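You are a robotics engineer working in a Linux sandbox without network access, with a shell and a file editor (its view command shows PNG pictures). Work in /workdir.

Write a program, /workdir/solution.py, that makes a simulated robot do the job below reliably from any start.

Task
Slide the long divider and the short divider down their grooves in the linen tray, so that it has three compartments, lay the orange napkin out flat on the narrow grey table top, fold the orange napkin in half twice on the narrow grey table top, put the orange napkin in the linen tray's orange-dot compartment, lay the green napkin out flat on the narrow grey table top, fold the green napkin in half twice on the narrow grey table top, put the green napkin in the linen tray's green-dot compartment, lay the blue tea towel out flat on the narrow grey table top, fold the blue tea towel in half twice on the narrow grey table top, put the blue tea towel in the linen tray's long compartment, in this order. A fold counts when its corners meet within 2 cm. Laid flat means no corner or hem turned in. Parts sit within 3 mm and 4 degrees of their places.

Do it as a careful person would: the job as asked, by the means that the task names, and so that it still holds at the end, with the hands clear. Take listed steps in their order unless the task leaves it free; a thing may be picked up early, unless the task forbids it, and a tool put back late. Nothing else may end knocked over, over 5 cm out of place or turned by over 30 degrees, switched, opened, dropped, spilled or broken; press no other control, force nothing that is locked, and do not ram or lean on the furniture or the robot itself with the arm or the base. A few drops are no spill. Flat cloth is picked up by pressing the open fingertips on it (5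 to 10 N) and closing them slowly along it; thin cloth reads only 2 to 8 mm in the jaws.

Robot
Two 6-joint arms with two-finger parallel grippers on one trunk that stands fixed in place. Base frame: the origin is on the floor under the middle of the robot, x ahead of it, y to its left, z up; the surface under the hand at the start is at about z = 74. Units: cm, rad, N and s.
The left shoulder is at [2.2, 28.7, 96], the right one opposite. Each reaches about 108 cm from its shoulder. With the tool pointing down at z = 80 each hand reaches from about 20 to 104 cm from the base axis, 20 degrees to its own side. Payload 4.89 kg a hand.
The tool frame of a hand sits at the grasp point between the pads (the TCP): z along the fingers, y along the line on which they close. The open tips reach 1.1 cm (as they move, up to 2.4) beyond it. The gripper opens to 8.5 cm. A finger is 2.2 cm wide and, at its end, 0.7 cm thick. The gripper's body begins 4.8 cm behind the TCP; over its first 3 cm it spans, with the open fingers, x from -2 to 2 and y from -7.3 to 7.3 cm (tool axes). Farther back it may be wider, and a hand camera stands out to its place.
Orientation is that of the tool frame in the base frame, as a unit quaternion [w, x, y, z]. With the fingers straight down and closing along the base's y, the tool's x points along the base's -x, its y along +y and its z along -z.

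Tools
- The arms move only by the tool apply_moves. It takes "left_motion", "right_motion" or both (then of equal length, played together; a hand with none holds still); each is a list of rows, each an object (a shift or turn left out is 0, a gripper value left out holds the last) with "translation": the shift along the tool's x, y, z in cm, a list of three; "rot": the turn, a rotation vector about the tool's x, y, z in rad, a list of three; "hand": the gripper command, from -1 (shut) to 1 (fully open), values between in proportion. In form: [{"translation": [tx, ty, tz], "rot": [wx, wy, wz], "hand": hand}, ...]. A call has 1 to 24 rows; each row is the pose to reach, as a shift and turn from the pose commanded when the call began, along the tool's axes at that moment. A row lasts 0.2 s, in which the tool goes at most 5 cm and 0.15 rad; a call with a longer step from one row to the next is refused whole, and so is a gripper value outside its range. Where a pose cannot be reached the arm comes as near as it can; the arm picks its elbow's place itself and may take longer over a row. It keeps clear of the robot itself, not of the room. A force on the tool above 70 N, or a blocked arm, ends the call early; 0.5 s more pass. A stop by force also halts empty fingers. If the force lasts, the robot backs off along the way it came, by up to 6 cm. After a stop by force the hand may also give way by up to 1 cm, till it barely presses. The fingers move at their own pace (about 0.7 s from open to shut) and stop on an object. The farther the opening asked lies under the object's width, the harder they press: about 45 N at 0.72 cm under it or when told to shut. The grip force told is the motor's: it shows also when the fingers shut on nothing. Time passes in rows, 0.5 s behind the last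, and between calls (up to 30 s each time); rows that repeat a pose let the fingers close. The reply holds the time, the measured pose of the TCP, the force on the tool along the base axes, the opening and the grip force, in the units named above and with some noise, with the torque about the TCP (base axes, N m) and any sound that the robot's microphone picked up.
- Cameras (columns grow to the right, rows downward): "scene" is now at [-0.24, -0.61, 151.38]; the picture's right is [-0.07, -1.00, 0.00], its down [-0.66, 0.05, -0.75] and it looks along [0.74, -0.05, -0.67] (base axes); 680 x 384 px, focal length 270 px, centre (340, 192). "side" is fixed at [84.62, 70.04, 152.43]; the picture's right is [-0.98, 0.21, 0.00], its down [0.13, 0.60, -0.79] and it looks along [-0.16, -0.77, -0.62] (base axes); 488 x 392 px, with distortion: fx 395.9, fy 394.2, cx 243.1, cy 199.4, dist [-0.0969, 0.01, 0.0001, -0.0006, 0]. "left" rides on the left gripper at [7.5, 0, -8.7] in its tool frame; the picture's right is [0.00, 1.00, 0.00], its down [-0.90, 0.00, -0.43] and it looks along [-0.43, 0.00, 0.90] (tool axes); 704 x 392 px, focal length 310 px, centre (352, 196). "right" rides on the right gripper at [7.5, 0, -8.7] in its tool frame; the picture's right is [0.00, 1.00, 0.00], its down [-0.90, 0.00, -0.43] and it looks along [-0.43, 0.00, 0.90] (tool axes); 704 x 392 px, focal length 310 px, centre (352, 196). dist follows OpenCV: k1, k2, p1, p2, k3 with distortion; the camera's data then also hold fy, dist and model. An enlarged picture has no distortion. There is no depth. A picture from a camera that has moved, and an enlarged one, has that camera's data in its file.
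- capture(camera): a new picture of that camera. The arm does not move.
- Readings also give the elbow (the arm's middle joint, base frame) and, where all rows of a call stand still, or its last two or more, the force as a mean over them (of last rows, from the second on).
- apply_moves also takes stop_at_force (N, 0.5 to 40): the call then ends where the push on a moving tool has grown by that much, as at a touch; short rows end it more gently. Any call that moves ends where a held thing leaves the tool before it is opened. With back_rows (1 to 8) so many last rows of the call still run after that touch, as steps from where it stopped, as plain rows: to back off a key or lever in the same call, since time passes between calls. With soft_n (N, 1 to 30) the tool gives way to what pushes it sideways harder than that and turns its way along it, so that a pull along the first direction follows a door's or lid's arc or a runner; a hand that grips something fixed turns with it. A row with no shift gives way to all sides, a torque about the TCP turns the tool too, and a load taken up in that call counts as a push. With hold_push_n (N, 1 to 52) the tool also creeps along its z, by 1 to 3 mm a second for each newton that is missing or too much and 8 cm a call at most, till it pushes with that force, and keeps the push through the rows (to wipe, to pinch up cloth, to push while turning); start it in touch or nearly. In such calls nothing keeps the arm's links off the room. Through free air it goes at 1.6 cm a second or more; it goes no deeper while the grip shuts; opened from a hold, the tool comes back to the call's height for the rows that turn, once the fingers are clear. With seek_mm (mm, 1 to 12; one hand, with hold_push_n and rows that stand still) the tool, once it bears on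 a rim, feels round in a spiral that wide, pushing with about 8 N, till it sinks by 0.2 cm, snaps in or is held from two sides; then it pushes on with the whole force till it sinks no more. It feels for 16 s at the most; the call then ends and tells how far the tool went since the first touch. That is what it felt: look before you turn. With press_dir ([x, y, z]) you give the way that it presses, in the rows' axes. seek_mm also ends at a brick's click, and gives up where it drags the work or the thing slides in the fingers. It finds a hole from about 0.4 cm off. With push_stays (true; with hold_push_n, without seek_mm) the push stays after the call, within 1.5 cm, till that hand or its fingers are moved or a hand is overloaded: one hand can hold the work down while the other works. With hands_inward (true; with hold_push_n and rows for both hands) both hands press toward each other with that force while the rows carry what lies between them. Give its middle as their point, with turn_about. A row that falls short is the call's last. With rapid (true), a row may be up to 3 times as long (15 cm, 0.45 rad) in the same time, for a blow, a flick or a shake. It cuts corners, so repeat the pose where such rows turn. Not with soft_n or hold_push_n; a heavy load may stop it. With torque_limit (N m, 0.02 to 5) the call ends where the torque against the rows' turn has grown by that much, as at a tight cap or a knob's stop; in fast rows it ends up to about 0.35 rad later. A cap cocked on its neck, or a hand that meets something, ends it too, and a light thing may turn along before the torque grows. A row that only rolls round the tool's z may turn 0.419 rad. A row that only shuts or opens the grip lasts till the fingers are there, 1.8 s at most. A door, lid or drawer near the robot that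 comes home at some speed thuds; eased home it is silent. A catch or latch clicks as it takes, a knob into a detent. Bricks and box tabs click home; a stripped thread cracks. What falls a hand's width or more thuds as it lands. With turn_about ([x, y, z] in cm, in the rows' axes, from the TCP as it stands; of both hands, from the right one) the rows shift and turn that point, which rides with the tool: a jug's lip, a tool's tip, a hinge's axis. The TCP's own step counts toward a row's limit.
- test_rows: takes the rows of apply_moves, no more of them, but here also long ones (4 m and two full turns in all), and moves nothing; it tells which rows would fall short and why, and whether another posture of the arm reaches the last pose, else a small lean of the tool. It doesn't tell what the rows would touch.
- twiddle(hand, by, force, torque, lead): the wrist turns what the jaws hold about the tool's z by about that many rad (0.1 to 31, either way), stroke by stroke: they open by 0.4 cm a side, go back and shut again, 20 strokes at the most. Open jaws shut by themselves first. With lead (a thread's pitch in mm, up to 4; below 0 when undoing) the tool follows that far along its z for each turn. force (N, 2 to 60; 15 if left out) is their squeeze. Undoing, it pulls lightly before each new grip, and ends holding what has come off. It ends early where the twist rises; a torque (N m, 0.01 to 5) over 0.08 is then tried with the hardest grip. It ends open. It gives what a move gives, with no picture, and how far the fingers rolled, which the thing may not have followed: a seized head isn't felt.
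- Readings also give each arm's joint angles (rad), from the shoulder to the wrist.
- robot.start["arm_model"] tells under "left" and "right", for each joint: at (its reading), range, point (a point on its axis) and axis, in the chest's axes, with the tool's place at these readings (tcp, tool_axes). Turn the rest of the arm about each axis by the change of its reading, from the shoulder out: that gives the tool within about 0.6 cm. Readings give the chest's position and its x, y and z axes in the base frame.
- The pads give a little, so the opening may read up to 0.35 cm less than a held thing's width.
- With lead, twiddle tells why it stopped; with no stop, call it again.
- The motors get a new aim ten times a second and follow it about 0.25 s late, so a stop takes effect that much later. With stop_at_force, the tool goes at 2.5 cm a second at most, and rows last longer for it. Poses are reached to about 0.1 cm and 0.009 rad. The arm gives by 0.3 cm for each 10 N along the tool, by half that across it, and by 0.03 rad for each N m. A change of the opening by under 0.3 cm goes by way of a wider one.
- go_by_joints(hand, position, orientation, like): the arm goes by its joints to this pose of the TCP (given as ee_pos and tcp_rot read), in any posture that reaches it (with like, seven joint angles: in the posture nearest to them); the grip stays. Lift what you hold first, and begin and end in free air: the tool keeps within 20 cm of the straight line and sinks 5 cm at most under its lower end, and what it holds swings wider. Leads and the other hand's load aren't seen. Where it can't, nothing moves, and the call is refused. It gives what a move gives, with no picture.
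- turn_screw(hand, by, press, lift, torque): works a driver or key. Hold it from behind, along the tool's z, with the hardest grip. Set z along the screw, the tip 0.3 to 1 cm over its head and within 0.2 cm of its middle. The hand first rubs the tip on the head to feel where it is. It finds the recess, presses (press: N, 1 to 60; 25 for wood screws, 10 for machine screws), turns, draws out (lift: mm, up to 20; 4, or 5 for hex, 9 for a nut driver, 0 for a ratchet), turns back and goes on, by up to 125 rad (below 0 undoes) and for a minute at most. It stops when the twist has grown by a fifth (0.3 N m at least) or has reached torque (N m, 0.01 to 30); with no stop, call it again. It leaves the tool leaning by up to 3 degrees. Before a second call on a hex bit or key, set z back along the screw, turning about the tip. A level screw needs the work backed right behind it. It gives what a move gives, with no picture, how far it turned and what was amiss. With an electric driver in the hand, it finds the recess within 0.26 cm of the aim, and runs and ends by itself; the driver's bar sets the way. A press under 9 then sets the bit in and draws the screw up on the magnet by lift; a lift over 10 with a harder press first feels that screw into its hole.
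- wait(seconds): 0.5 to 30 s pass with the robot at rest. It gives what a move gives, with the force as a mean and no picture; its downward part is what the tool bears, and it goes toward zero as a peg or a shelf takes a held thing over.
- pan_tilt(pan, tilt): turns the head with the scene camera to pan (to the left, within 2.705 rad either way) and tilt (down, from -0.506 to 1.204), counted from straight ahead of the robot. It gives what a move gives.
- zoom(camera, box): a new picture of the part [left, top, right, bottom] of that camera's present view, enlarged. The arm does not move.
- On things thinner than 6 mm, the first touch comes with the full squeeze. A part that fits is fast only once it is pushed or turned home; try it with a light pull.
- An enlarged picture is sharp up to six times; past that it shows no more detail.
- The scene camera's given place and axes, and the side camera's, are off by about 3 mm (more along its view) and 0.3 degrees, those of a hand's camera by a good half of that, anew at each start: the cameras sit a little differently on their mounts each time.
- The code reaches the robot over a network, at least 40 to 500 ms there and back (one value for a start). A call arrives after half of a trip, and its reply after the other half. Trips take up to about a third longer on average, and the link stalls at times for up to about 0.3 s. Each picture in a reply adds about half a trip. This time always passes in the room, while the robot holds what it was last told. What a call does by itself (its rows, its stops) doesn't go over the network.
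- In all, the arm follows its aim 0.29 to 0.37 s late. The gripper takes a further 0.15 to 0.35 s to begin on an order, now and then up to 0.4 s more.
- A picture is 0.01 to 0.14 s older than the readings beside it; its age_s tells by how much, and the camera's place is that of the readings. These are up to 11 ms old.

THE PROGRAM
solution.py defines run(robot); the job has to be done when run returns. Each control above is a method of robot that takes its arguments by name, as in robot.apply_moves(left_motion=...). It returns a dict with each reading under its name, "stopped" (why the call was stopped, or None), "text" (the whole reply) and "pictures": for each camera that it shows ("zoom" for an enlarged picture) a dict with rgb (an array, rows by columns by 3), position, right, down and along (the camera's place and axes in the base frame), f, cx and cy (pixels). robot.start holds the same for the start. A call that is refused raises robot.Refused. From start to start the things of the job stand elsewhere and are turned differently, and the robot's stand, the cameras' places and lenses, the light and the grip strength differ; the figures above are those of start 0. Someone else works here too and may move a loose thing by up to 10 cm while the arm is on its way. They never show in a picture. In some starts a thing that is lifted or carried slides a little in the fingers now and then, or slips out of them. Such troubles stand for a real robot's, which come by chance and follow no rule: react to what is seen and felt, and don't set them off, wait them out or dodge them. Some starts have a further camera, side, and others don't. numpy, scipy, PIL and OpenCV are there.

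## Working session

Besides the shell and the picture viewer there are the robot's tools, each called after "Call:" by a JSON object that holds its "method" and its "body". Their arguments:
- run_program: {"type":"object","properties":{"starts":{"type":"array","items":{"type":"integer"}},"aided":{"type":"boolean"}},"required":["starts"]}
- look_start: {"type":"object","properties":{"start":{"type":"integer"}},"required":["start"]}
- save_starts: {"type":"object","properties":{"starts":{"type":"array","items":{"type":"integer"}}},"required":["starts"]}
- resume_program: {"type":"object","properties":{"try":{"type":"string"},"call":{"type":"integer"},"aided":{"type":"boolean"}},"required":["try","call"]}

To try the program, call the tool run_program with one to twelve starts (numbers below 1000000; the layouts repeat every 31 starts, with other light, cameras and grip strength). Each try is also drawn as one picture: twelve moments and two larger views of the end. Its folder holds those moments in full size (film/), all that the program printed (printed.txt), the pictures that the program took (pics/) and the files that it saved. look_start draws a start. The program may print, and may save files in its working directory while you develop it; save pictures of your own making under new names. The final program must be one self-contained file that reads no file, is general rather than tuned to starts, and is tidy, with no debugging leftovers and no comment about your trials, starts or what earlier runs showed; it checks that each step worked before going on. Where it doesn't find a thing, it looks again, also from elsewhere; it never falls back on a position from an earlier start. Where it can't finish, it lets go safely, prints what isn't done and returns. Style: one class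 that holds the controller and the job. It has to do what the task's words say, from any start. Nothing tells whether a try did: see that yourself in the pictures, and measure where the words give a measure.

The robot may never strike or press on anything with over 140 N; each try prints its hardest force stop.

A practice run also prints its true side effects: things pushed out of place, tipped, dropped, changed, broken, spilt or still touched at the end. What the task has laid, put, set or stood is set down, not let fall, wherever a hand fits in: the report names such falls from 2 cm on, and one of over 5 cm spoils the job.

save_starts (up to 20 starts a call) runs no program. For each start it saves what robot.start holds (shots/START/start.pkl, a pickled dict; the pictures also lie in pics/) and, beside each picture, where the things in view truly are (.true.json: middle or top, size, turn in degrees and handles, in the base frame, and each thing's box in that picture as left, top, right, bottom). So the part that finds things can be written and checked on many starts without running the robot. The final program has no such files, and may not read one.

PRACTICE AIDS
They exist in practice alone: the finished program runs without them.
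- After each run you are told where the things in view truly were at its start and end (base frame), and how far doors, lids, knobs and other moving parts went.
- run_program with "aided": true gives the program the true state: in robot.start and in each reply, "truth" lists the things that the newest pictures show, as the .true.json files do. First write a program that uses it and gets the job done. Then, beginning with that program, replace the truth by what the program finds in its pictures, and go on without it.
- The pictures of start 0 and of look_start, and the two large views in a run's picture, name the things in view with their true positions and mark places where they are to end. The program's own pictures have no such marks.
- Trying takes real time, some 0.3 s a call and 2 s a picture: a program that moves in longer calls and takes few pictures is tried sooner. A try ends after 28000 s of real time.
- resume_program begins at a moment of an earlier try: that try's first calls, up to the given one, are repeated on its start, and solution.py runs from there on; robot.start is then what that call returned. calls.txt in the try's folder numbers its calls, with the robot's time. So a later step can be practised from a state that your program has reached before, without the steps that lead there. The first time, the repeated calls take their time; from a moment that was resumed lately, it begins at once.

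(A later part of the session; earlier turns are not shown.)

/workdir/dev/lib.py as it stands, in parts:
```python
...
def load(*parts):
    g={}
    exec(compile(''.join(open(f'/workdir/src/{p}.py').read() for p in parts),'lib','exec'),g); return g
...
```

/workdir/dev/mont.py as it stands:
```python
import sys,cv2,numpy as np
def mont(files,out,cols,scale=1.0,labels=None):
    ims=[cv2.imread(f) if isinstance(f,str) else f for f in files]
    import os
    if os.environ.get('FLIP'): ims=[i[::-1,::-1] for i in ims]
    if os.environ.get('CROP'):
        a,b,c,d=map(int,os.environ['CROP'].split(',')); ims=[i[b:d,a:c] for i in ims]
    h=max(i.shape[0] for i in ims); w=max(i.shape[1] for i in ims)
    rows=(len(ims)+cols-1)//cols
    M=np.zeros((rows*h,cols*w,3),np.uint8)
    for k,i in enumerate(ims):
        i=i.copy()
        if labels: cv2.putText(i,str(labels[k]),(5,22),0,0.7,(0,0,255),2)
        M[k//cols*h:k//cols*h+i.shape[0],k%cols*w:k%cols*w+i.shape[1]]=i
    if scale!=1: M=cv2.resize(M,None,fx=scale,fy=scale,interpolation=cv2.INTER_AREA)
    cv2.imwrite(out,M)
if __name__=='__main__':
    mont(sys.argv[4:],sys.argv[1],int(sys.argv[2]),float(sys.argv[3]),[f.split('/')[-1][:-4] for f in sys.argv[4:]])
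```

```bash
cd /workdir; cat src/d_cloth.py
```

```text
    # ------------------------------------------------------------ handling cloth

    def view_cloth(self, cloth, y):
        """The shape of a cloth that lies near this y."""
        y = np.clip(y, -25, 15)
        self.travel(OPEN, **{hand: self.viewpoint(hand, (79, y + 13 * SIDE[hand]), 47, 0, 0.4) for hand in HANDS})
        return Shape([self.look(hand) for hand in HANDS], cloth.colour, beyond(self.tray, TRAY_SIZE, MAP) > 0.8)

    def holding(self):
        """The hands that have something thin in their fingers."""
        return [hand for hand in HANDS if 0.07 < self.gap(hand) < 2.4]

    def step_aside(self, hand):
        self.travel(OPEN, **{hand: shifted(REST[hand], dy=12 * SIDE[hand])})

    def pinch(self, grasps, gap=PINCH_GAP):
        """Presses the open fingers down at these poses and closes them along the cloth."""
        low = {hand: shifted(grasp, dz=0.8 - tip_rise(gap)) for hand, grasp in grasps.items()}
        self.travel(gap, **{hand: shifted(near, dz=2.5) for hand, near in low.items()})
        self.play(self.plan({hand: [near] for hand, near in low.items()}, 10))
        if self.play({hand: ([near] * 6, [gap] * 5 + [0]) for hand, near in low.items()}, hold_push_n=7):
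            self.set_gap(0, *grasps)
        self.show("pinch", *grasps)

    def slide(self, spots, places):
        """Presses shut finger tips on spots of a cloth, given in its frame, and takes it through places."""
        places = np.array(places)
        run = np.concatenate([[0], np.cumsum(norm(np.diff(places[:, :2], axis=0)) + 14 * abs(np.diff(places[:, 2])) + 0.01)])
        marks = np.concatenate([np.zeros(3), np.linspace(0, run[-1], min(int(run[-1] / 1.4) + 3, 21))])
        path = np.stack([np.interp(marks, run, column) for column in places.T], -1)
        turns = path[:, 2] - path[[0, -1], 2].mean()
        lean = 0.25 * (np.ptp(turns) > 0.7)
        routes = {hand: within_reach(hand, [pose(placed(place, spot), TABLE_Z + 0.8, turn - 0.4 * SIDE[hand], (0, -lean * SIDE[hand]))
                                            for place, turn in zip(path, turns)]) for hand, spot in spots.items()}
        self.travel(0, **{hand: route[0] for hand, route in routes.items()})
        self.play({hand: (route, [None] * len(route)) for hand, route in routes.items()}, hold_push_n=4)
        self.show("slid", *spots)

    def move_heap(self, hand, shape, goal, floor=TABLE_Z):
        grasp = within_reach(hand, pose(shape.centre, TABLE_Z + 0.3, arm_bearing(hand, shape.centre)))
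        self.move(**{hand: [(shifted(grasp, dz=10), 6), shifted(grasp, dz=2.5)]})
        self.feel(hand, grasp, 5)
        self.set_gap(0, hand)
        put = pose(goal, floor + 3, arm_bearing(hand, np.array(goal)))
        self.move(**{hand: [shifted(grasp, dz=24), shifted(put, dz=21), put]})
        self.set_gap(6, hand)
        self.rise(90, hand)

    def bring_forward(self, cloth, corners, y):
        """Slides a cloth till the edge between its second and third corners juts out over the
        table's front. Returns its corners then: far left, near left, near right, far right."""
        sides = norm(corners[[0, 3]] - corners[1:3])
        for _ in range(3):
            near = corners[1:3]
            width, length = norm(near[0] - near[1]), sides.mean()
            if width > 20:
                centre, turn = 5.0, bearing(near[0] - near[1]) - np.pi / 2
                spots = {hand: (0, SIDE[hand] * (width / 2 - 2.2)) for hand in HANDS}
            else:
                turn = bearing((corners[[0, 3]] - near).sum(0))
                if length > 25:
                    centre, reach = length / 2, 0.33 * length
                    fore = "left" if turn < -0.7 or (turn < 0.7 and y < 0) else "right"
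                    spots = {fore: (-reach, 0), OTHER[fore]: (reach, 0)}
                else:
                    centre, spots = 5.0, {"right": (0, 0)}
                    self.step_aside("left")
            places = [np.append(near.mean(0) + centre * heading(turn), wrap(turn)), (HEM_X + centre, y, 0)]
            if abs(wrap(turn)) > 0.7:
                places.insert(1, (max(HEM_X + 0.6 + np.hypot(width, length) / 2, places[1][0]), y, 0))
            self.slide(spots, places)
            self.tag = "forward"; shape = self.view_cloth(cloth, y); self.tag = ""
            corners = shape.corners(0.0)
            drooping = np.clip(sides - norm(corners[[0, 3]] - corners[1:3]), 0, 1.2)
            self.note("forward", corners, "sides", sides, norm(corners[[0, 3]] - corners[1:3]), self.corners(cloth.name)); self.draw(shape, [])
            corners[1:3, 0] -= drooping * (corners[1:3, 0] < TABLE_FRONT - 0.3)
            if np.all(abs(corners[1:3, 0] - HEM_X + 0.3) < 1.0):
                return corners
        raise Trouble(f"the {cloth.name} does not come to the table's edge")

    def grip_edge(self, ys, thickness, toe=0.12):
        """Scoops up what juts out over the table's front at these ys. Returns the hands' poses."""
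        def scoop(hand, x, z, gap):
            normal = heading(HEM_PITCH)
            x, z = np.array([x, z]) + normal * gap / 2 + normal[::-1] * [1, -1] * tip_rise(gap)
            return hem_pose(hand, (x, ys[hand]), z, HEM_PITCH, toe=toe)

        wide, low = 7.0, TABLE_Z - 2.8
        gaps, heights = np.linspace(wide, 0, 11), np.linspace(low, TABLE_Z + 0.3 + thickness / 2, 11)
        self.travel(wide, **{hand: scoop(hand, HEM_X - 1.6, low, wide) for hand in ys})
        self.move(speed=12, **{hand: [scoop(hand, GRIP_X, low, wide)] for hand in ys})
        self.play({hand: ([scoop(hand, GRIP_X, z, gap) for z, gap in zip(heights, gaps)], list(gaps)) for hand in ys})
        self.grip(*ys)
        self.show("edge", *ys); self.tag = "edge"; self.peek(0, 0, "right"); self.tag = ""
        if len(self.holding()) < len(ys):
            self.move(speed=8, **{hand: [(scoop(hand, GRIP_X, TABLE_Z, wide), wide)] for hand in ys})
            self.move(speed=12, **{hand: [scoop(hand, HEM_X - 1.6, TABLE_Z - 1, wide)] for hand in ys})
            raise Trouble("the cloth's edge is not in the fingers")
        return {hand: self.where(hand) for hand in ys}

    def let_go(self, depth, thickness):
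        """Lets go of a hem with both hands, and smooths down the ends that stood in the jaws."""
        routes = {}
        for hand in HANDS:
            held = self.where(hand)
            onward = heading(held[3] + np.pi / 2)
            onward *= np.sign(onward @ [1, 0.8 * SIDE[hand]]) * min(depth + 1.9, max(TABLE_BACK - 5 - held[0], 0))
            over = shifted(held, *onward, TABLE_Z + thickness + 0.7 - held[2])
            routes[hand] = [over, shifted(over, dz=-0.75), shifted(over, dz=2)]
        self.set_gap(3, *HANDS)
        self.tag = "opened"; self.peek(0, 0, "right"); self.tag = ""
        self.play(self.plan(routes, 5))
        self.tag = "wiped"; self.peek(0, 0, "right"); self.tag = ""

    # ------------------------------------------------------------ laying out flat

    @staticmethod
    def route_is_safe(routes):
        """Whether the hands can go through these poses together."""
        fine = np.linspace(0, 1, 6)[:, None, None]
        poses = {}
        for hand, route in routes.items():
            route = np.array(route)
            poses[hand] = within_reach(hand, (route[:-1] + fine * np.diff(route, axis=0)).reshape(-1, 6))
            if abs(arm_at(hand, poses[hand]).roll).max() > MAX_ROLL:
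                return False
        return arm_clearance(poses["left"], poses["right"], PINCH_GAP).min() > 1

    def plan_lift(self, spots, cloth, y):
        """Routes from pinching two spots to where the cloth hangs between the hands, or None."""
        options = []
        for order in (spots, spots[::-1]):
            grasps = {hand: pinch_pose(hand, spot) for hand, spot in zip(HANDS, order)}
            chord, middle = (grasps["left"] - grasps["right"])[:2], (grasps["left"] + grasps["right"])[:2] / 2
            turn = wrap(np.pi / 2 - bearing(chord))
            if abs(turn) > 2.1 or min(grasp[0] for grasp in grasps.values()) < TABLE_FRONT + 0.4:
                continue
            choices = {hand: [] for hand in HANDS}
            for hand, flip, tilt in product(HANDS, (-np.pi, 0, np.pi), (0, 0.2, -0.2, 0.4, -0.4)):
                grasp = grasps[hand] + [0, 0, 1.1 * abs(tilt), flip, *tilt * heading(grasps[hand][3])]
                route = [grasp, shifted(grasp, dz=9)] + [
                    pose(middle + part * ([TABLE_FRONT + 7, y] - middle)
                         + SIDE[hand] * heading(bearing(chord) + part * turn) * norm(chord) / 2,
                         TABLE_Z + np.hypot(*cloth.size) * (0.35 + 0.6 * part), grasp[3] + part * turn,
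                         (1 - part) * grasp[4:]) for part in (0.5, 1)]
                arm = arm_at(hand, np.array(route))
                if arm.stretch[0] < MAX_STRETCH and abs(arm.roll).max() < MAX_ROLL - 0.15:
                    choices[hand].append((3 * abs(tilt) + 0.1 * abs(arm.roll).mean(), route))
            options += [(abs(turn) + left[0] + right[0], left[1], right[1]) for left, right in product(*choices.values())]
        for _, left, right in sorted(options, key=lambda option: option[0]):
            if arm_clearance(left[0], right[0], PINCH_GAP) > 1 and self.route_is_safe({
                    hand: route + [shifted(route[-1], dx=dx, dz=TABLE_Z + z - route[-1][2]) for dx, z in ((-17, 10), (22, 0))]
                    for hand, route in zip(HANDS, (left, right))}):
                return {"left": left, "right": right}
        return None

    def spread(self, routes, cloth, y):
        """Pinches a cloth with both hands, lifts it, stretches it and lays it out. Returns the
        direction in which it was drawn, or None if it was not lifted."""
        self.pinch({hand: route[0] for hand, route in routes.items()})
        if len(self.holding()) == 2:
            self.play(self.plan({hand: route[1:2] for hand, route in routes.items()}, 15))
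        if len(self.holding()) < 2:
            self.play(self.plan({hand: [shifted(route[0], dz=1)] for hand, route in routes.items()}, 15))
            self.set_gap(PINCH_GAP, *HANDS)
            return None
        self.play(self.plan({hand: route[2:] for hand, route in routes.items()}, 24))
        if len(self.holding()) == 2:
            room = max(np.hypot(*cloth.size) - (self.where("left") - self.where("right"))[1], 0.2) / 2
            taut = self.play(self.plan({hand: [shifted(routes[hand][-1], dy=SIDE[hand] * room)] for hand in HANDS}, 2.2),
                             stop_at_force=2.5)
            self.note("stretched", bool(taut), (self.where("left") - self.where("right"))[1], [self.gap(h) for h in HANDS], [self.force(h)[1] for h in HANDS])
        return self.lay(cloth, y)

    def hanging_length(self, cloth):
        self.tag = "hang"; view = self.look_ahead(); self.tag = ""
        return hanging_length(view, cloth.colour, [self.where(hand) for hand in self.holding()]) or min(cloth.size)

    def lay(self, cloth, y, length=None):
        """Draws a cloth that hangs between the hands over the table's front edge till it lies on
        the table, and lets go. Returns the direction in which it was drawn, or None."""
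        if len(self.holding()) < 2:
            return self.trail(cloth, y)
        hung = {hand: self.where(hand) for hand in HANDS}
        slack, margin = (0.0, 3.0) if length else (0.5, 3.6)
        half = (hung["left"][1] - hung["right"][1] - slack) / 2
        length = length or self.hanging_length(cloth)
        reach = min(ARM_BASE[hand][0] + np.sqrt(98 ** 2 - (y + SIDE[hand] * half - ARM_BASE[hand][1]) ** 2) for hand in HANDS)
        end = min(TABLE_FRONT + margin + length, TABLE_BACK - 6, reach)
        self.note("lay", length, end)
        path = [(TABLE_FRONT - 9, hung["left"][2] - TABLE_Z - 2), (TABLE_FRONT - 9, max(length - 10, 8)),
                (TABLE_FRONT + 0.4 * length, 0.25 * length), (end - 4, 3.2), (end, 1.5)]
        if self.play(self.plan({hand: [pose((x, y + SIDE[hand] * half), TABLE_Z + z, start[3], start[4:]) for x, z in path]
                                for hand, start in hung.items()}, 20)):
            return self.trail(cloth, y)
        self.let_go(2.3, 0.15)
        return 0.0

    def trail(self, cloth, y):
        """Lays down a cloth that hangs from one hand, drawing it out across the table."""
        if not self.holding():
            return None
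        hand = self.holding()[0]
        way, top = SIDE[hand] * 1.05, 0.95 * np.hypot(*cloth.size)
        self.set_gap(PINCH_GAP, OTHER[hand])
        yaw = handy_yaw(hand, (TABLE_FRONT, y), 0)
        now = self.where(hand)
        self.play(self.plan({hand: [shifted(now, dx=max(TABLE_FRONT + 7 - now[0], 0), dz=max(TABLE_Z + top - now[2], 0))],
                             OTHER[hand]: [shifted(self.where(OTHER[hand]), dy=-10 * SIDE[hand], dz=10)]}, 24))
        self.step_aside(OTHER[hand])
        self.play(self.plan({hand: [pose((TABLE_FRONT + 8, y), TABLE_Z + top, yaw)]}, 24))
        if not self.holding():
            return None
        length = self.hanging_length(cloth)
        self.note("trail", hand, length)
        start = np.array([TABLE_FRONT + 8, y - 0.47 * length * np.sin(way)])
        path = [(-2, top), (-2, min(length + 2, top)), (length / 2, 0.45 * length), (length - 2, 3.2), (length + 2, 1.5)]
        self.play(self.plan({hand: [pose(start + run * heading(way), TABLE_Z + z, yaw) for run, z in path]}, 20))
        self.set_gap(5, hand)
        return way

    def relay(self, cloth, corners, y):
        """Lays a cloth out anew by the hem that faces the robot."""
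        corners = self.bring_forward(cloth, corners, y)
        grasps = self.grip_edge({hand: corner[1] - HEM_INSET * SIDE[hand] for hand, corner in zip(HANDS, corners[1:3])}, 0.1)
        self.play(self.plan({hand: [hem_pose(hand, (x, grasp[1] - 0.1 * SIDE[hand]), TABLE_Z + z, pitch) for x, z, pitch in (
            (GRIP_X + 0.5, 3, 0.8), (TABLE_FRONT + 7, 14, 0), (TABLE_FRONT + 7, 0.95 * np.hypot(*cloth.size), 0))]
            for hand, grasp in grasps.items()}, 20))
        return self.lay(cloth, y, min(cloth.size) - GRIP_X + HEM_X)

    def lift_anew(self, cloth, shape, way, y, firmly):
        """Lifts a cloth by the best hold in reach and lays it out. Returns the direction, or None."""
        holds = shape.holds(cloth.size, way)
        place, size = shape.box()
        if shape.area > 0.8 * np.prod(cloth.size) and size[0] > size[1] + 6:
            holds = [hold for hold in holds if abs(unit(hold.spots[0].xy - hold.spots[1].xy)[0]) > 0.9]
        self.draw(shape, holds)
        for hold in holds:
            if hold.inward is not None and abs(wrap(hold.inward)) < 0.7:
                self.note("clean", hold.score, shape.corners(hold.inward))
                return self.relay(cloth, shape.corners(hold.inward), y)
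            routes = self.plan_lift([spot._replace(on_hem=spot.on_hem and not firmly) for spot in hold.spots], cloth, y)
            if routes:
                self.note("hold", hold.score, holds[0].score, [spot.xy for spot in hold.spots], [spot.on_hem for spot in hold.spots])
                return self.spread(routes, cloth, y)
        return self.lift_by(cloth, shape.leading_point((1, 0), 99), y)

    def lift_by(self, cloth, point, y):
        """Lifts a cloth with one hand and lays it out."""
        hand = "left" if point[1] > y else "right"
        self.note("grab", hand, point)
        self.step_aside(OTHER[hand])
        self.pinch({hand: within_reach(hand, pose(point, TABLE_Z, arm_bearing(hand, point)))})
        return self.trail(cloth, y)

    def draw_in(self, cloth, shape):
        """Slides a cloth that hangs over the table's front on to the table."""
        hand = "left" if shape.centre[1] > -5 else "right"
        shift = min(TABLE_FRONT + 7 - shape.outline[:, 0].min(), TABLE_BACK - 2 - shape.outline[:, 0].max())
        start = shape.leading_point((1, 0))
        self.note("draw in", hand, shift)
        self.step_aside(OTHER[hand])
        self.slide({hand: (0, 0)}, [(*start, 0), (start[0] + shift, start[1], 0)])

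    def flatten(self, cloth, y, at):
        """Lifts and lays a cloth till it lies flat with a long hem toward the robot. Returns its shape."""
        way, missed, areas, drawn_in = None, False, [], False
        for attempt in range(16):
            self.tag = "state"; shape = self.view_cloth(cloth, at); self.tag = ""
            at, size = shape.centre[1], shape.box()[1]
            self.note("STATE", attempt, shape.area, size, shape.corner_gaps(), self.corners(cloth.name))
            if shape.is_flat(cloth.size) and size[1] > max(cloth.size) - 2 and shape.outline[:, 0].min() > TABLE_FRONT:
                return shape
            self.budget()
            drawn_in = not drawn_in and shape.outline[:, 0].min() < TABLE_FRONT - 0.2 and shape.outline[:, 0].max() < TABLE_BACK - 6
            if drawn_in:
                self.draw(shape, []); self.last_drawn = None
                self.draw_in(cloth, shape)
                continue
            if not missed:
                areas.append(shape.area / np.prod(cloth.size))
            patience = 2 if max(areas) < 0.66 else 4
            try:
                if len(areas) > patience + 1 and max(areas[-patience:]) < min(1.05 * max(areas[:-patience]), 0.9):
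                    self.draw(shape, [])
                    rays = shape.outline - shape.centre
                    tip = rays[(norm(rays) - 0.5 * rays @ heading(way or 0.0)).argmax()]
                    laid, areas = self.lift_by(cloth, shape.leading_point(tip, 2.0), y), [0]
                else:
                    laid = self.lift_anew(cloth, shape, way, y, missed)
            except Trouble as trouble:
                self.note("TROUBLE", trouble)
                laid = None
            missed = laid is None
            if not missed:
                way, at = laid, y
        raise Trouble(f"the {cloth.name} does not come flat")

    # ------------------------------------------------------------ folding

    def fold(self, cloth, corners, y):
        """Folds the edge between a cloth's second and third corners on to the opposite one."""
        length = norm(corners[[0, 3]] - corners[1:3]).mean()
        thickness = 0.1 if norm(corners[1] - corners[2]) > 20 else 0.25
        corners = self.bring_forward(cloth, corners, y)
        near, far = corners[1:3], corners[[0, 3]]
        grasps = self.grip_edge({hand: corner[1] - HEM_INSET * SIDE[hand] for hand, corner in zip(HANDS, near)}, thickness)
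        tips = np.array([grasps[hand][:2] for hand in HANDS])
        depths, span = np.maximum(tips[:, 0] - near[:, 0], 1.2), tips[0, 1] - tips[1, 1] - 0.2
        depth, top = depths.mean(), length / 2 - depths.mean()

        def toward(far, short, z, pitch=0.0):
            """Both hands' poses `short` cm before where the held corners would lie on the far ones."""
            turn = np.clip(bearing(far[0] - far[1]) - np.pi / 2, -0.15, 0.15)
            return {hand: hem_pose(hand, placed([*far.mean(0), turn], (-depths[k] - short, SIDE[hand] * span / 2)),
                                   TABLE_Z + z, pitch, turn) for k, hand in enumerate(HANDS)}

        def aim(far):
            seen = [find_corner(self.look(hand), cloth.colour, corner, SIDE[hand]) for hand, corner in zip(HANDS, far)]
            self.note("aim", [None if corner is None else corner - old for corner, old in zip(seen, far)])
            return far if any(corner is None for corner in seen) else np.array(seen)

        reach = min(ARM_BASE[hand][0] + np.sqrt(90 ** 2 - (tip[1] - ARM_BASE[hand][1]) ** 2) for hand, tip in zip(HANDS, tips))
        pull = np.clip(far[:, 0].max() + 1 - reach, 0, far[:, 0].min() - length / 2 - TABLE_FRONT - 3)
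        start = [(0.4, 2.4, 0.85), (0.36 * top, 0.45 * top, 0.4)] if pull < 1.5 else [
            (-0.15 * pull, 1 + 0.15 * pull, 0.95), (-0.8 * pull, 1.5 + 0.52 * pull, 0.7), (-0.5 * pull + 0.15 * top, 0.65 * top, 0.3)]
        far = far - [pull * (pull >= 1.5), 0]
        apex = toward(far, top - 0.5, top - 0.8)
        self.note("fold", length, depths, span, pull)
        self.move(speed=14, **{hand: [hem_pose(hand, (tip[0] + dx, tip[1] - 0.1 * SIDE[hand]), TABLE_Z + z, pitch)
                                      for dx, z, pitch in start] + [apex[hand]] for hand, tip in zip(HANDS, tips)})
        self.tag = "apex"; far = aim(far)
        self.move(speed=14, **{hand: [toward(far, 0.7 * top, 0.7 * top + 0.3)[hand], toward(far, 3.5, 4.3)[hand]] for hand in HANDS})
        self.tag = "over"; far = aim(far)
        self.move(speed=8, **{hand: [goal] for hand, goal in toward(far, 0.6, 1.3 + 2 * thickness).items()})
        self.show("folded", *HANDS)
        self.let_go(depth, 2 * thickness + 0.1)
        self.tag = "fold"; shape = self.view_cloth(cloth, y); self.tag = ""
        self.note("FOLD", "expected", length / 2, norm(near[0] - near[1]), shape.area, *shape.box(), shape.corner_gaps(), self.corners(cloth.name))
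        self.draw(shape, []); self.inspect(shape)
        return shape

    # ------------------------------------------------------------ stowing

    def stowing_route(self, cloth, length, toe):
        """The right hand's poses from where a folded cloth hangs over its compartment to where it lies in it."""
        oblong = cloth.size[0] < cloth.size[1]
        turn = -0.7 + wrap(self.tray[2] + np.pi / 2 + 0.7, np.pi) if oblong else wrap(self.tray[2], np.pi / 2)
        place = np.append(placed(self.tray, cloth.compartment), turn)
        held = length - GRIP_X + HEM_X
        last = -length / 2 + GRIP_X - HEM_X + 0.7 - 3.0 * oblong
        return np.array([hem_pose("right", placed(place, (last + run, 0)), TRAY_FLOOR_Z + z, 0.15, turn, toe) for run, z in (
            (held - 1.2, held + 8), (held - 1.2, held + 1.2), (held / 2, held / 2 + 1.8), (2.2, 3.8), (0, 1.7))])

    def stow(self, cloth, shape, y):
        """Carries a twice folded cloth to its compartment and lays it in."""
        corners = shape.corners()
        length = norm(corners[[0, 3]] - corners[1:3]).mean()
        middle = self.bring_forward(cloth, corners, y)[1:3, 1].mean()
        self.step_aside("left")
        toe = next((toe for toe in (0, 0.1, 0.2) if arm_at("right", self.stowing_route(cloth, length, toe)[2:]).stretch.max() < MAX_STRETCH), 0.3)
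        toe *= abs(self.stowing_route(cloth, length, 0)[0, 3] - np.pi / 2) > 0.9
        self.grip_edge({"right": middle}, 0.6, toe)
        route = self.stowing_route(cloth, length, toe)
        self.move(speed=14, right=[hem_pose("right", (GRIP_X + run, middle), TABLE_Z + z, pitch, toe=toe) for run, z, pitch in (
            (0.3, 2.4, 0.9), (0.6 * length, 0.8 * length, 0.2), (0.7 * length, length + 7, 0.15))])
        self.tag = "lifted"; self.peek(self.where("right")[:3] - [0, 0, 6], 13)
        self.move(speed=18, right=[route[0]])
        self.tag = "overtray"; self.locate_tray(self.look("right"))
        route = self.stowing_route(cloth, length, toe)
        self.move(speed=8, right=list(route[:3]))
        self.tag = "half"; self.peek(0, 0, "right")
        self.move(speed=8, right=list(route[3:]))
        self.tag = "laid"; self.peek(0, 0, "right"); self.show("stowed", "right")
        self.set_gap(2.4, "right")
        self.move(speed=10, right=[shifted(self.where("right"), dz=7)])
        self.tag = "intray"
        view = self.look_at("right", placed(self.tray, cloth.compartment), 30, 0, 0.15)
        self.zoom_at(view, "right", at_height(placed(self.tray, cloth.compartment), TRAY_FLOOR_Z), max(cloth.size) * 0.33); self.tag = ""
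        self.note("STOWED", self.corners(cloth.name))
```

```bash
cd /workdir; cat dev/lib.py; cat /tmp/t.py; cat dev/brief.sh; cat dev/smoke.py; cat dev/fake.py; python3 - <<'E'
import json,glob,numpy as np
for s in range(31):
    T={}
    for f in glob.glob(f'shots/{s}/**/*.true.json',recursive=True):
        d=json.load(open(f))
        for t in (d if isinstance(d,list) else d.get('things',[])): T[t['name']]=t
    if s==0: print(T.keys()); print(T['orange napkin'])
    out=[]
    for n in ('orange napkin','green napkin','blue tea towel'):
        c=np.array(T[n]['corners']) if n in T else np.zeros((1,3))
        out.append(f"{n[0]} x{c[:,0].min():.0f}-{c[:,0].max():.0f} y{c[:,1].min():.0f}..{c[:,1].max():.0f}")
    st=[t for n,t in T.items() if 'stand' in n]
    print(s,' | '.join(out),'tray',np.round(T['linen tray']['centre'][:2]),[np.round(t['centre'][:2]) for t in st])
E
```

```text
import sys,glob,json,cv2,numpy as np,time
def load(*parts):
    g={}
    exec(compile(''.join(open(f'/workdir/src/{p}.py').read() for p in parts),'lib','exec'),g); return g
def pic(path):
    m=json.load(open(path[:-4]+'.json')); m['rgb']=cv2.imread(path)[:,:,::-1].copy(); return m
import sys; sys.path.insert(0,'/workdir/dev')
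import fake,importlib.util,os,numpy as np,glob,time,cv2
sp=importlib.util.spec_from_file_location('sol','/workdir/solution.py'); m=importlib.util.module_from_spec(sp); sp.loader.exec_module(m)
os.makedirs('/tmp/fake',exist_ok=True); os.chdir('/tmp/fake')
from lib import pic
from mont import mont
def shape(run,p,col):
    V=[]
    for n in (p-1,p):
        P=pic(glob.glob(f'/workdir/runs/{run}/p{n:03d}*.png')[0]); v=m.View(P,np.array(P['white'],np.float32),np.array(P['mount'])); v.hide_fingers(); V.append(v)
    t=P['truth']['linen tray']; return m.Shape(V,col,m.beyond(np.array([*t['centre'][:2],np.radians(t['yaw'])]),m.TRAY_SIZE,m.MAP)>0.8)
if __name__=='__main__':
  f=fake.Fake(14); b=m.Dev(f); files=[]
  for run,p,col,laid in [('013_start14',2,'green',0),('013_start14',6,'green',1),('013_start14',10,'green',1),('013_start293',6,'green',1),('013_start293',10,'green',1),('012_start16',2,'blue',0),('012_start16',6,'blue',1),('012_start16',10,'blue',1),('012_start48',6,'blue',1),('012_start48',18,'blue',1),('012_start47',10,'blue',1),('012_start17',6,'blue',1)]:
    sh=shape(run,p,col); c=[c for c in m.CLOTHS if c.colour==col][0]
    t=time.time(); H=sh.holds(max(c.size),laid); b.draw(sh,H,f'{run}_{p}.png'); files.append(f'{run}_{p}.png'); t1=time.time()
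    for i,h in enumerate(H[:40]):
        r=b.plan_lift(h.spots,c,5)
        if r: b.pinch({k:v[0] for k,v in r.items()}); b.spread({k:v[1:] for k,v in r.items()},c,5,40); b.view_cloth=None; b.move(**{h:[m.shifted(m.REST[h],dx=10)] for h in m.HANDS}); break
    print(run,p,len(H),i,round(h.score,2),h.hem is not None,'%.2f %.2f'%(t1-t,time.time()-t1),sh.is_flat(c.size))
  mont(files,'/tmp/m.png',4,0.8)
#!/bin/bash
# brief.sh run starts...
r=$1; shift
for k in "$@"; do echo "== $k $(head -1 runs/${r}_start$k/log.txt | cut -d' ' -f13-)"; sed -n '/area/,$p' runs/${r}_start$k/log.txt | grep -v "^    \|^  File\| pinch \| slid \| lay \|stretched\|Traceback\|^$" | sed 's/^ *//; s/  */ /g; s/, /,/g' | sed -E 's/^([0-9]+)\.[0-9] [0-9]+ c[0-9]+ /\1 /; s/(STATE [0-9]+ [0-9]+)[^ ]* (\[[^]]*\]) \[[^,]*,[^,]*,[^,]*,[^,]*,([^]]*)\].*/\1 \2 \3/; s/ sides.*//; s/\(the readings.*//; s/; the commanded.*//; s/(hold [^ ]*).*\]\] /\1 /; s/(clean [^ ]*).*/\1/' | grep -v "${SKIP:-@@@}" | cut -c1-230; done
import sys; sys.path.insert(0,'/workdir/dev')
import fake,importlib.util,os,numpy as np,glob,time,cv2,json,traceback
sp=importlib.util.spec_from_file_location('sol','/workdir/solution.py'); m=importlib.util.module_from_spec(sp); sp.loader.exec_module(m)
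os.makedirs('/tmp/fake',exist_ok=True); os.chdir('/tmp/fake')
class S(m.Dev):
    def command(self,name,**kw):
        r=m.LinenJob.command(self,name,**kw); return r
    def draw(self,*a): pass
    def inspect(self,*a): pass
    def peek(self,*a): pass
    def zoom_at(self,*a): pass
    def locate_tray(self,v): return True
    def corners(self,n): return 0
    def look(self,h): return None
    def look_ahead(self): return None
    def view_cloth(self,cloth,y):
        y=np.clip(y,-25,15)
        self.travel(m.OPEN, **{hand: self.viewpoint(hand, (79, y + 13 * m.SIDE[hand]), 47, 0, 0.4) for hand in m.HANDS})
        return self.shape()
    def shape(self):
        m.colour_map=lambda *a:((m.beyond(self.place,self.size,m.MAP)<0)&(a[1]=='x')).astype(np.float32)
        return m.Shape([],'x',m.MAP[...,0]>0)
    def slide(self,spots,places):
        super().slide(spots,places)
        a,b=np.array(places[0],float),np.array(places[-1],float)
        loc=np.append(m.placed([0,0,-a[2]],self.place[:2]-a[:2]),self.place[2]-a[2])
        self.place=m.compose(b,loc)
        q=round(self.place[2]/(np.pi/2)); self.place[2]-=q*np.pi/2; self.size=np.roll(self.size,q)
    def let_go(self,depth,th):
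        super().let_go(depth,th)
        if self.folding:
            self.place=self.place+[self.size[0]/4,0,0]; self.size=self.size*[0.5,1]
    def play(self,tracks,**o):
        c=self.clearance(tracks); self.minc=min(self.minc,c)
        if c<1: print('      close %.1f'%c,[(f.name,f.lineno) for f in traceback.extract_stack()[-5:-1]],{h:np.round(p[-1],1) for h,(p,g) in tracks.items()})
        for h,(p,g) in tracks.items():
            a=m.arm_at(h,np.array(p)); self.maxroll=max(self.maxroll,abs(a.roll).max()); self.maxs=max(self.maxs,a.stretch.max())
            self.lean=max(self.lean,m.norm(np.array(p)[:,4:]).max())
        return super().play(tracks,**o)
    def rep(self,tag):
        print('   %-8s t %5.1f clear %.1f roll %.2f stretch %.1f'%(tag,self.readings['clock'],self.minc,self.maxroll,self.maxs),np.round(self.place,1),self.size); self.minc=99; self.maxroll=self.maxs=self.lean=0
m.find_corner=lambda *a:None
m.hanging_length=lambda *a:None
for k in map(int,sys.argv[1:]):
  for cloth in m.CLOTHS[::2]:
    f=fake.Fake(k); b=S(f); b.minc=99; b.maxroll=b.maxs=b.lean=0; b.folding=False
    t=b.T['linen tray']; b.tray=np.array([*t['centre'][:2],np.radians(t['yaw'])])
    edge=m.placed(b.tray,m.rectangle(*m.TRAY_SIZE))[:,1].max()
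    g=b.corners and np.array(b.T['green napkin']['corners'])[:,1]
    left={'orange':g.min(),'green':g.max()-13,'blue':g.max()+4}[cloth.colour]
    y=(edge+left)/2
    print(k,cloth.name,'edge %.1f left %.1f y %.1f'%(edge,left,y),np.round(b.tray,2))
    try:
        b.place=np.array([64+cloth.size[0]/2,y+1,0.1]); b.size=np.array(cloth.size)
        sh=b.view_cloth(cloth,y)
        b.relay(cloth,sh.corners(),y); b.rep('relay')
        b.place=np.array([63.5+cloth.size[0]/2,y,0.0]); sh=b.view_cloth(cloth,y); b.folding=True
        sh=b.fold(cloth,sh.corners(),y); b.rep('fold1')
        y=min(left-max(cloth.size)/2-4,0) if cloth.colour!='blue' else left-25
        sh=b.fold(cloth,np.roll(sh.corners(),1 if y<0 else -1,0),y); b.rep('fold2')
        b.stow(cloth,sh,y); b.rep('stow')
    except Exception: traceback.print_exc()
"""A kinematic stand-in for the robot, to catch slips in the code before a real try."""
import pickle,json,glob,numpy as np,os,sys,importlib.util
from scipy.spatial.transform import Rotation as Rot
class Fake:
    class Refused(Exception): pass
    def __init__(s,k):
        s.start=pickle.load(open(f'/workdir/shots/{k}/start.pkl','rb'))
        th={}
        for f in glob.glob(f'/workdir/shots/{k}/pics/*.true.json'):
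            for t in json.load(open(f))['things']: th[t['name']]=t
        s.start['truth']=list(th.values()); s.r={k:v for k,v in s.start.items() if k!='pictures'}
    def apply_moves(s,**kw):
        s.r=dict(s.r)
        for h in ('left','right'):
            rows=kw.get(h+'_motion')
            if not rows: continue
            assert 1<=len(rows)<=24
            R=Rot.from_quat(np.roll(s.r[h+'_tcp_rot'],-1)); p=np.array(s.r[h+'_ee_pos'])
            s.r[h+'_ee_pos']=(p+R.apply(rows[-1]['translation'])).tolist(); s.r[h+'_tcp_rot']=np.roll((R*Rot.from_rotvec(rows[-1]['rot'])).as_quat(),1).tolist()
            for r in rows:
                if 'hand' in r: s.r[h+'_finger_gap']=max(0.15,(r['hand']+1)*4.25); s.r[h+'_grip_force']=30*(r['hand']<-0.9)
            n=len(rows)
        s.r['clock']+=0.2*n+0.8
        return s.r
    def wait(s,seconds): return s.r
    def pan_tilt(s,**k): return s.r
    def capture(s,camera): return {'stopped':None,'pictures':{camera:s.start['pictures'][camera]}}
    def zoom(s,camera,box): return {'stopped':None,'pictures':{'zoom':s.start['pictures'][camera]}}
if __name__=='__main__':
    sp=importlib.util.spec_from_file_location('sol','/workdir/solution.py'); m=importlib.util.module_from_spec(sp); sp.loader.exec_module(m)
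    os.makedirs('/tmp/fake',exist_ok=True); os.chdir('/tmp/fake')
    for k in map(int,sys.argv[1:]):
        for f in glob.glob('p*'): os.remove(f)
        f=Fake(k); m.run(f); print(k,'ok',f.r['clock'])
dict_keys(['linen tray', 'long divider', 'short divider', 'orange napkin', 'narrow grey table top', "linen tray's orange-dot compartment", 'green napkin', "linen tray's green-dot compartment", 'blue tea towel', "linen tray's long compartment", 'divider stand'])
{'name': 'orange napkin', 'centre': [85.6, -17.9, 76.0], 'corners': [[91.8, -8.8, 74.6], [79.3, -14.9, 74.1], [78.8, -23.3, 74.8], [93.7, -21.4, 74.7]], 'top_z': 79.4, 'box': [92, 269, 165, 338]}
0 o x79-94 y-23..-9 | g x64-84 y11..34 | b x78-96 y-4..12 tray [ 82. -57.] [array([ 69., -14.])]
1 o x72-90 y-28..-12 | g x64-84 y11..34 | b x78-96 y-4..12 tray [ 84. -63.] [array([69., -9.])]
2 o x75-94 y-23..-10 | g x64-84 y11..34 | b x78-96 y-4..12 tray [ 83. -58.] [array([ 67., -13.])]
3 o x74-92 y-25..-9 | g x64-84 y11..34 | b x78-96 y-4..12 tray [ 83. -62.] [array([72., -8.])]
4 o x79-98 y-26..-7 | g x64-84 y11..34 | b x78-96 y-4..12 tray [ 81. -58.] [array([ 68., -11.])]
5 o x74-90 y-38..-26 | g x64-84 y6..29 | b x78-96 y-8..7 tray [ 82. -65.] [array([ 69., -23.])]
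6 o x76-92 y-27..-16 | g x64-84 y6..29 | b x78-96 y-8..7 tray [ 85. -64.] [array([ 72., -11.])]
7 o x72-90 y-27..-12 | g x64-84 y11..34 | b x78-96 y-4..12 tray [ 82. -60.] [array([ 71., -10.])]
8 o x78-96 y-23..-5 | g x64-84 y11..34 | b x78-96 y-4..12 tray [ 81. -58.] [array([69., -8.])]
9 o x74-93 y-27..-14 | g x64-84 y11..34 | b x78-96 y-4..12 tray [ 83. -56.] [array([ 67., -16.])]
10 o x80-99 y-23..-7 | g x64-84 y11..34 | b x78-96 y-4..12 tray [ 83. -56.] [array([68., -9.])]
11 o x82-100 y-32..-19 | g x64-84 y6..29 | b x78-96 y-8..7 tray [ 84. -66.] [array([ 67., -17.])]
12 o x81-99 y-33..-23 | g x64-84 y1..24 | b x78-96 y-14..2 tray [ 84. -72.] [array([ 69., -21.])]
13 o x81-99 y-27..-11 | g x64-84 y11..34 | b x78-96 y-4..12 tray [ 82. -59.] [array([71., -9.])]
14 o x75-92 y-28..-14 | g x64-84 y11..34 | b x78-96 y-4..12 tray [ 83. -60.] [array([ 68., -19.])]
15 o x80-98 y-34..-22 | g x64-84 y1..24 | b x78-96 y-14..2 tray [ 83. -67.] [array([ 69., -25.])]
16 o x74-93 y-25..-9 | g x64-84 y11..34 | b x78-96 y-4..12 tray [ 82. -59.] [array([ 68., -14.])]
17 o x78-96 y-29..-14 | g x64-84 y11..34 | b x78-96 y-4..12 tray [ 82. -58.] [array([ 67., -15.])]
18 o x77-94 y-25..-10 | g x64-84 y11..34 | b x78-96 y-4..12 tray [ 85. -56.] [array([ 65., -22.])]
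19 o x78-98 y-27..-10 | g x64-84 y11..34 | b x78-96 y-4..12 tray [ 86. -57.] [array([69., -9.])]
20 o x78-95 y-26..-12 | g x64-84 y11..34 | b x78-96 y-4..12 tray [ 82. -57.] [array([ 68., -18.])]
21 o x76-96 y-27..-6 | g x64-84 y11..34 | b x78-96 y-4..12 tray [ 83. -60.] [array([ 69., -16.])]
22 o x77-95 y-35..-19 | g x64-84 y6..29 | b x78-96 y-8..7 tray [ 83. -65.] [array([ 67., -22.])]
23 o x77-97 y-28..-10 | g x64-84 y11..34 | b x78-96 y-4..12 tray [ 83. -58.] [array([ 69., -11.])]
24 o x78-96 y-36..-18 | g x64-84 y1..24 | b x78-96 y-14..2 tray [ 81. -73.] []
25 o x76-96 y-28..-10 | g x64-84 y11..34 | b x78-96 y-4..12 tray [ 84. -58.] []
26 o x76-95 y-32..-16 | g x64-84 y11..34 | b x78-96 y-4..12 tray [ 83. -60.] [array([73., -9.])]
27 o x75-92 y-35..-19 | g x64-84 y11..34 | b x78-96 y-4..12 tray [ 86. -59.] [array([ 69., -18.])]
28 o x79-94 y-27..-16 | g x64-84 y11..34 | b x78-96 y-4..12 tray [ 83. -56.] [array([69., -9.])]
29 o x77-95 y-32..-15 | g x64-84 y6..29 | b x78-96 y-8..7 tray [ 83. -64.] [array([ 66., -23.])]
30 o x79-97 y-23..-7 | g x64-84 y11..34 | b x78-96 y-4..12 tray [ 83. -56.] [array([68., -8.])]
```

```bash
cd /workdir; ls runs/028_start1 | head -40; ls runs/028_start1 | tail; FLIP=1 python3 dev/mont.py /tmp/a.png 2 1.0 runs/028_start1/p014*.png runs/028_start1/p105*.png runs/028_start8/p014*.png $(ls runs/028_start8/p*look_at.png | tail -1)
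```

```text
calls.txt
film
film.png
log.txt
p001_left_survey.json
p001_left_survey.png
p002_right_survey.json
p002_right_survey.png
p003_right_look_at.json
p003_right_look_at.png
p004_right_look_at.json
p004_right_look_at.png
p005_right_look_at.json
p005_right_look_at.png
p006_right_look_at.json
p006_right_look_at.png
p007_right_fit_divider.json
p007_right_fit_divider.png
p008_right_look_at.json
p008_right_look_at.png
p009_right_look_at.json
p009_right_look_at.png
p010_right_look_at.json
p010_right_look_at.png
p011_right_fit_divider.json
p011_right_fit_divider.png
p012_right_look_at.json
p012_right_look_at.png
p013_right_look_at.json
p013_right_look_at.png
p014_right_look_at.json
p014_right_look_at.png
p015_left_survey.json
p015_left_survey.png
p016_right_survey.json
p016_right_survey.png
p017_scene_<module>.json
p017_scene_<module>.png
p018_left_state.json
p018_left_state.png
top057.png
top062.png
top067.png
top069.png
top074.png
top078.png
top087.png
top091.png
top093.png
top102.png
```

View /tmp/a.png

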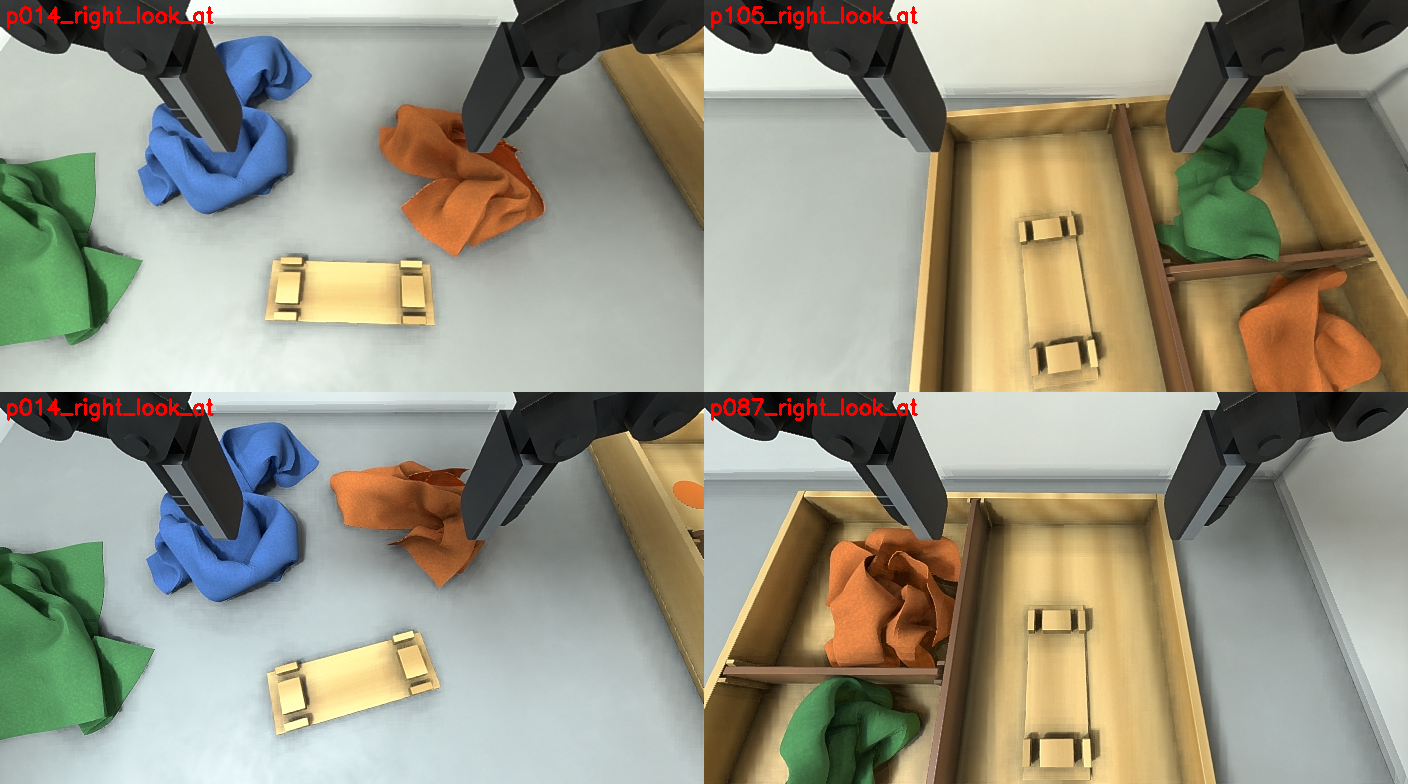

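```bash
cd /workdir; SKIP="forward\|edge \|aim\|folded\|fold \|FOLD\|area\|stowed" dev/brief.sh 028 0 1 2 5 4 8 9 13 16 24 10 11 | cut -c1-110 | awk '/^==/{printf "\n%s\n",$0;next} /STATE/{printf "\n  %s",$0;next} {$1="";$2="";printf " |%s",$0}' | cut -c1-200
```

```text
== 0 orange napkin

  165 p19 STATE 0 195 [18.77,15.34] 1.75,0.91,1.7,1.39 |  hold 1.28 [False,True]
  198 p24 STATE 1 442 [19.75,27.24] 0.83,0.8,0.28,0.91 |  hold 5.67 [True,True]
  227 p29 STATE 2 726 [27.75,27.68] 0.57,0.42,0.61,1.26 |  clean 6.64
  266 p36 STATE 3 733 [28.02,27.18] 0.41,0.49,0.98,0.49 |  hold 4.56 [True,True]
  281 p38 STATE 4 714 [27.34,27.29] 0.37,1.32,1.12,0.48 |  hold 3.23 [False,False] |  STOP stopped in row 4 (left hand): the held thing left the tool |  trail right 33.6
  317 p41 STATE 5 383 [19.83,29.45] 1.92,1.03,1.56,0.93 |  hold 2.89 [True,False]
  345 p46 STATE 6 535 [24.54,27.39] 1.37,0.45,0.61,0.33 |  clean 6.68
  384 p53 STATE 7 737 [28.37,27.24] 0.43,0.35,0.85,0.38 |  refit [0.03,-0.42,0.04] 0.4 |  STOWED [[82.1,-41.1,75.7],[82.7,-54.3,76.3],[95.9,-55.0,74.7],[96.6,-41.3,74.7]]
== 1 blue tea towel

  210 p19 STATE 0 293 [25.57,16.89] 2.51,2.34,2.43,2.0 |  hold 0.82 [False,False]
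  244 p24 STATE 1 626 [22.72,42.14] 0.95,1.52,1.61,2.04 |  hold 3.24 [False,True]
  274 p29 STATE 2 593 [28.15,39.38] 1.45,1.53,0.67,0.49 |  hold 3.0 [False,True]
  306 p34 STATE 3 492 [24.01,36.46] 1.96,1.75,0.46,1.23 |  grab right [62.75,-6.0] |  trail right 37.2
  336 p37 STATE 4 398 [17.32,38.14] 0.89,0.58,0.67,1.09 |  hold 3.08 [False,True]
  368 p42 STATE 5 658 [21.26,49.5] 1.5,2.27,3.0,1.62 |  hold 2.33 [True,False]
  399 p47 STATE 6 986 [42.5,25.96] 0.59,0.49,0.61,0.91 |  hold 4.52 [True,True]
  430 p52 STATE 7 1163 [30.42,41.75] 0.47,0.64,1.02,0.35 |  hold 3.44 [True,False]
  464 p57 STATE 8 1025 [29.69,40.91] 1.21,0.46,0.67,1.36 |  hold 4.37 [True,True]
  493 p62 STATE 9 1171 [30.62,40.5] 0.47,0.68,0.82,0.4 |  hold 4.02 [True,True]
  524 p67 STATE 10 1252 [30.17,43.95] 1.53,0.55,0.48,0.58 |  clean 6.76
  563 p74 STATE 11 1278 [30.5,43.75] 0.53,0.52,0.76,0.42 |  stand [95.0,-83.75,1.44] 0.37 |  stand is not in sight
== 2 orange napkin

  188 p19 STATE 0 226 [20.47,14.95] 1.18,1.87,0.91,2.27 |  hold 1.24 [False,True]
  224 p24 STATE 1 560 [26.76,27.2] 0.64,0.83,0.54,1.23 |  clean 5.12
  267 p31 STATE 2 733 [27.99,27.42] 0.56,0.76,0.5,0.4 |  arms would meet
== 5 green napkin

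  198 p19 STATE 0 239 [24.88,14.91] 1.73,1.26,2.18,1.15 |  hold 1.71 [True,False]
  216 p21 STATE 1 250 [25.17,14.34] 1.51,1.41,2.19,1.35 |  hold 1.84 [True,False] |  STOP stopped in row 6 (right hand): the held thing left the tool
  251 p26 STATE 2 428 [22.49,30.64] 1.3,0.83,0.44,2.78 |  hold 4.13 [True,True]
  281 p31 STATE 3 718 [27.96,27.61] 0.99,0.53,0.87,0.48 |  clean 6.12
  326 p38 STATE 4 729 [27.99,27.25] 0.47,0.82,0.49,0.6 |  arms would meet
== 4 green napkin

  209 p19 STATE 0 237 [24.79,14.84] 1.89,1.37,2.0,1.33 |  hold 1.72 [True,False] |  STOP stopped in row 1 (right hand): the held thing left the tool
  225 p21 STATE 1 269 [24.35,15.91] 1.5,1.93,1.64,1.2 |  hold 1.75 [True,False]
  260 p26 STATE 2 536 [26.56,27.33] 0.53,0.83,0.59,1.67 |  clean 4.86
  301 p33 STATE 3 711 [28.22,26.79] 0.82,0.6,0.86,0.92 |  clean 5.79
  346 p40 STATE 4 733 [27.97,27.52] 0.64,0.71,0.74,0.96 |  clean 6.18
  384 p47 STATE 5 733 [28.01,27.29] 0.75,0.44,0.79,0.81 |  arms would meet
== 8 blue tea towel

  219 p19 STATE 0 249 [18.54,19.06] 1.48,0.63,1.78,1.04 |  grab left [91.25,28.25] |  trail left 18.8
  258 p22 STATE 1 315 [23.73,19.04] 2.26,1.0,1.29,2.17 |  hold 2.26 [False,True]
  297 p27 STATE 2 827 [40.08,22.53] 1.7,0.68,0.66,0.69 |  hold 2.96 [True,True]
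  331 p32 STATE 3 1164 [30.25,40.18] 0.54,0.29,0.5,0.43 |  hold 4.34 [True,True]
  365 p37 STATE 4 1179 [30.01,40.81] 0.67,0.56,0.64,0.62 |  hold 4.21 [True,True]
  397 p42 STATE 5 1167 [29.82,41.19] 0.53,0.74,0.48,0.32 |  hold 4.07 [True,True]
  431 p47 STATE 6 1279 [30.06,43.72] 0.58,0.6,0.62,1.05 |  clean 6.3
  475 p54 STATE 7 1279 [30.28,43.83] 0.42,0.83,0.42,0.72 |  stand [96.0,-37.5,1.56] 0.4 |  stand is not in sight
== 9 orange napkin

  193 p19 STATE 0 185 [19.76,14.29] 0.99,1.52,1.88,1.82 |  grab right [86.75,-22.75] |  trail right 17.6
  227 p22 STATE 1 248 [21.63,15.85] 2.55,1.99,0.61,1.39 |  hold 3.15 [True,True]
  259 p27 STATE 2 625 [26.18,27.32] 0.21,0.69,0.35,0.5 |  clean 6.37
  302 p34 STATE 3 726 [28.13,27.24] 0.41,0.4,0.72,0.51 |  arms would meet
== 13 blue tea towel

  228 p19 STATE 0 256 [25.05,13.79] 0.94,1.27,2.01,1.81 |  grab left [91.5,25.25] |  trail left 29.2
  262 p22 STATE 1 311 [16.54,27.35] 2.62,2.75,2.54,0.8 |  hold 1.87 [False,True]
  298 p27 STATE 2 921 [31.3,38.21] 1.24,2.2,0.69,0.68 |  hold 4.08 [True,True]
  330 p32 STATE 3 990 [29.97,39.2] 0.32,1.26,0.6,0.32 |  hold 3.46 [False,True]
  362 p37 STATE 4 964 [30.5,35.77] 2.33,1.18,0.61,0.67 |  hold 3.27 [False,True]
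  393 p42 STATE 5 905 [28.25,35.86] 0.8,0.79,0.58,0.48 |  hold 3.35 [True,True]
  424 p47 STATE 6 1105 [30.13,38.97] 1.11,0.38,0.62,0.54 |  hold 4.15 [True,True]
  454 p52 STATE 7 1117 [30.8,38.74] 0.52,0.52,0.79,0.49 |  hold 3.98 [True,True]
  486 p57 STATE 8 1162 [30.36,40.81] 0.95,0.53,0.65,0.46 |  hold 4.14 [True,True]
  520 p62 STATE 9 1166 [30.75,40.0] 0.49,0.7,0.64,0.31 |  hold 3.78 [True,True]
  551 p67 STATE 10 1267 [30.18,43.82] 0.75,0.83,0.75,0.29 |  stand [97.25,-38.75,1.56] 0.38 |  stand is not in sight
== 16 green napkin

  202 p19 STATE 0 240 [24.95,14.91] 1.93,1.35,1.69,1.2 |  hold 1.75 [True,False]
  239 p24 STATE 1 487 [27.13,26.9] 0.64,0.86,1.0,0.59 |  hold 3.71 [True,False]
  271 p29 STATE 2 614 [24.82,27.3] 0.62,0.75,0.43,0.85 |  clean 6.55
  315 p36 STATE 3 721 [28.0,27.0] 0.59,0.49,0.76,0.33 |  arms would meet
== 24 green napkin

  198 p19 STATE 0 241 [25.04,15.0] 1.78,1.38,1.68,1.2 |  hold 1.74 [True,False]
  231 p24 STATE 1 435 [22.05,32.93] 0.54,2.08,2.99,0.81 |  hold 2.85 [False,False] |  STOP stopped in row 1 (left hand): the held thing left the tool
  250 p26 STATE 2 451 [26.56,26.96] 0.52,1.35,1.62,1.54 |  hold 2.45 [False,False]
  282 p31 STATE 3 577 [22.69,27.0] 0.29,0.53,0.84,0.61 |  clean 6.13
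  323 p38 STATE 4 671 [28.96,26.37] 0.38,0.98,0.22,0.68 |  clean 5.26
  359 p45 STATE 5 731 [27.74,27.52] 0.78,0.38,0.82,0.5 |  arms would meet
== 10 green napkin

== 11 orange napkin
```

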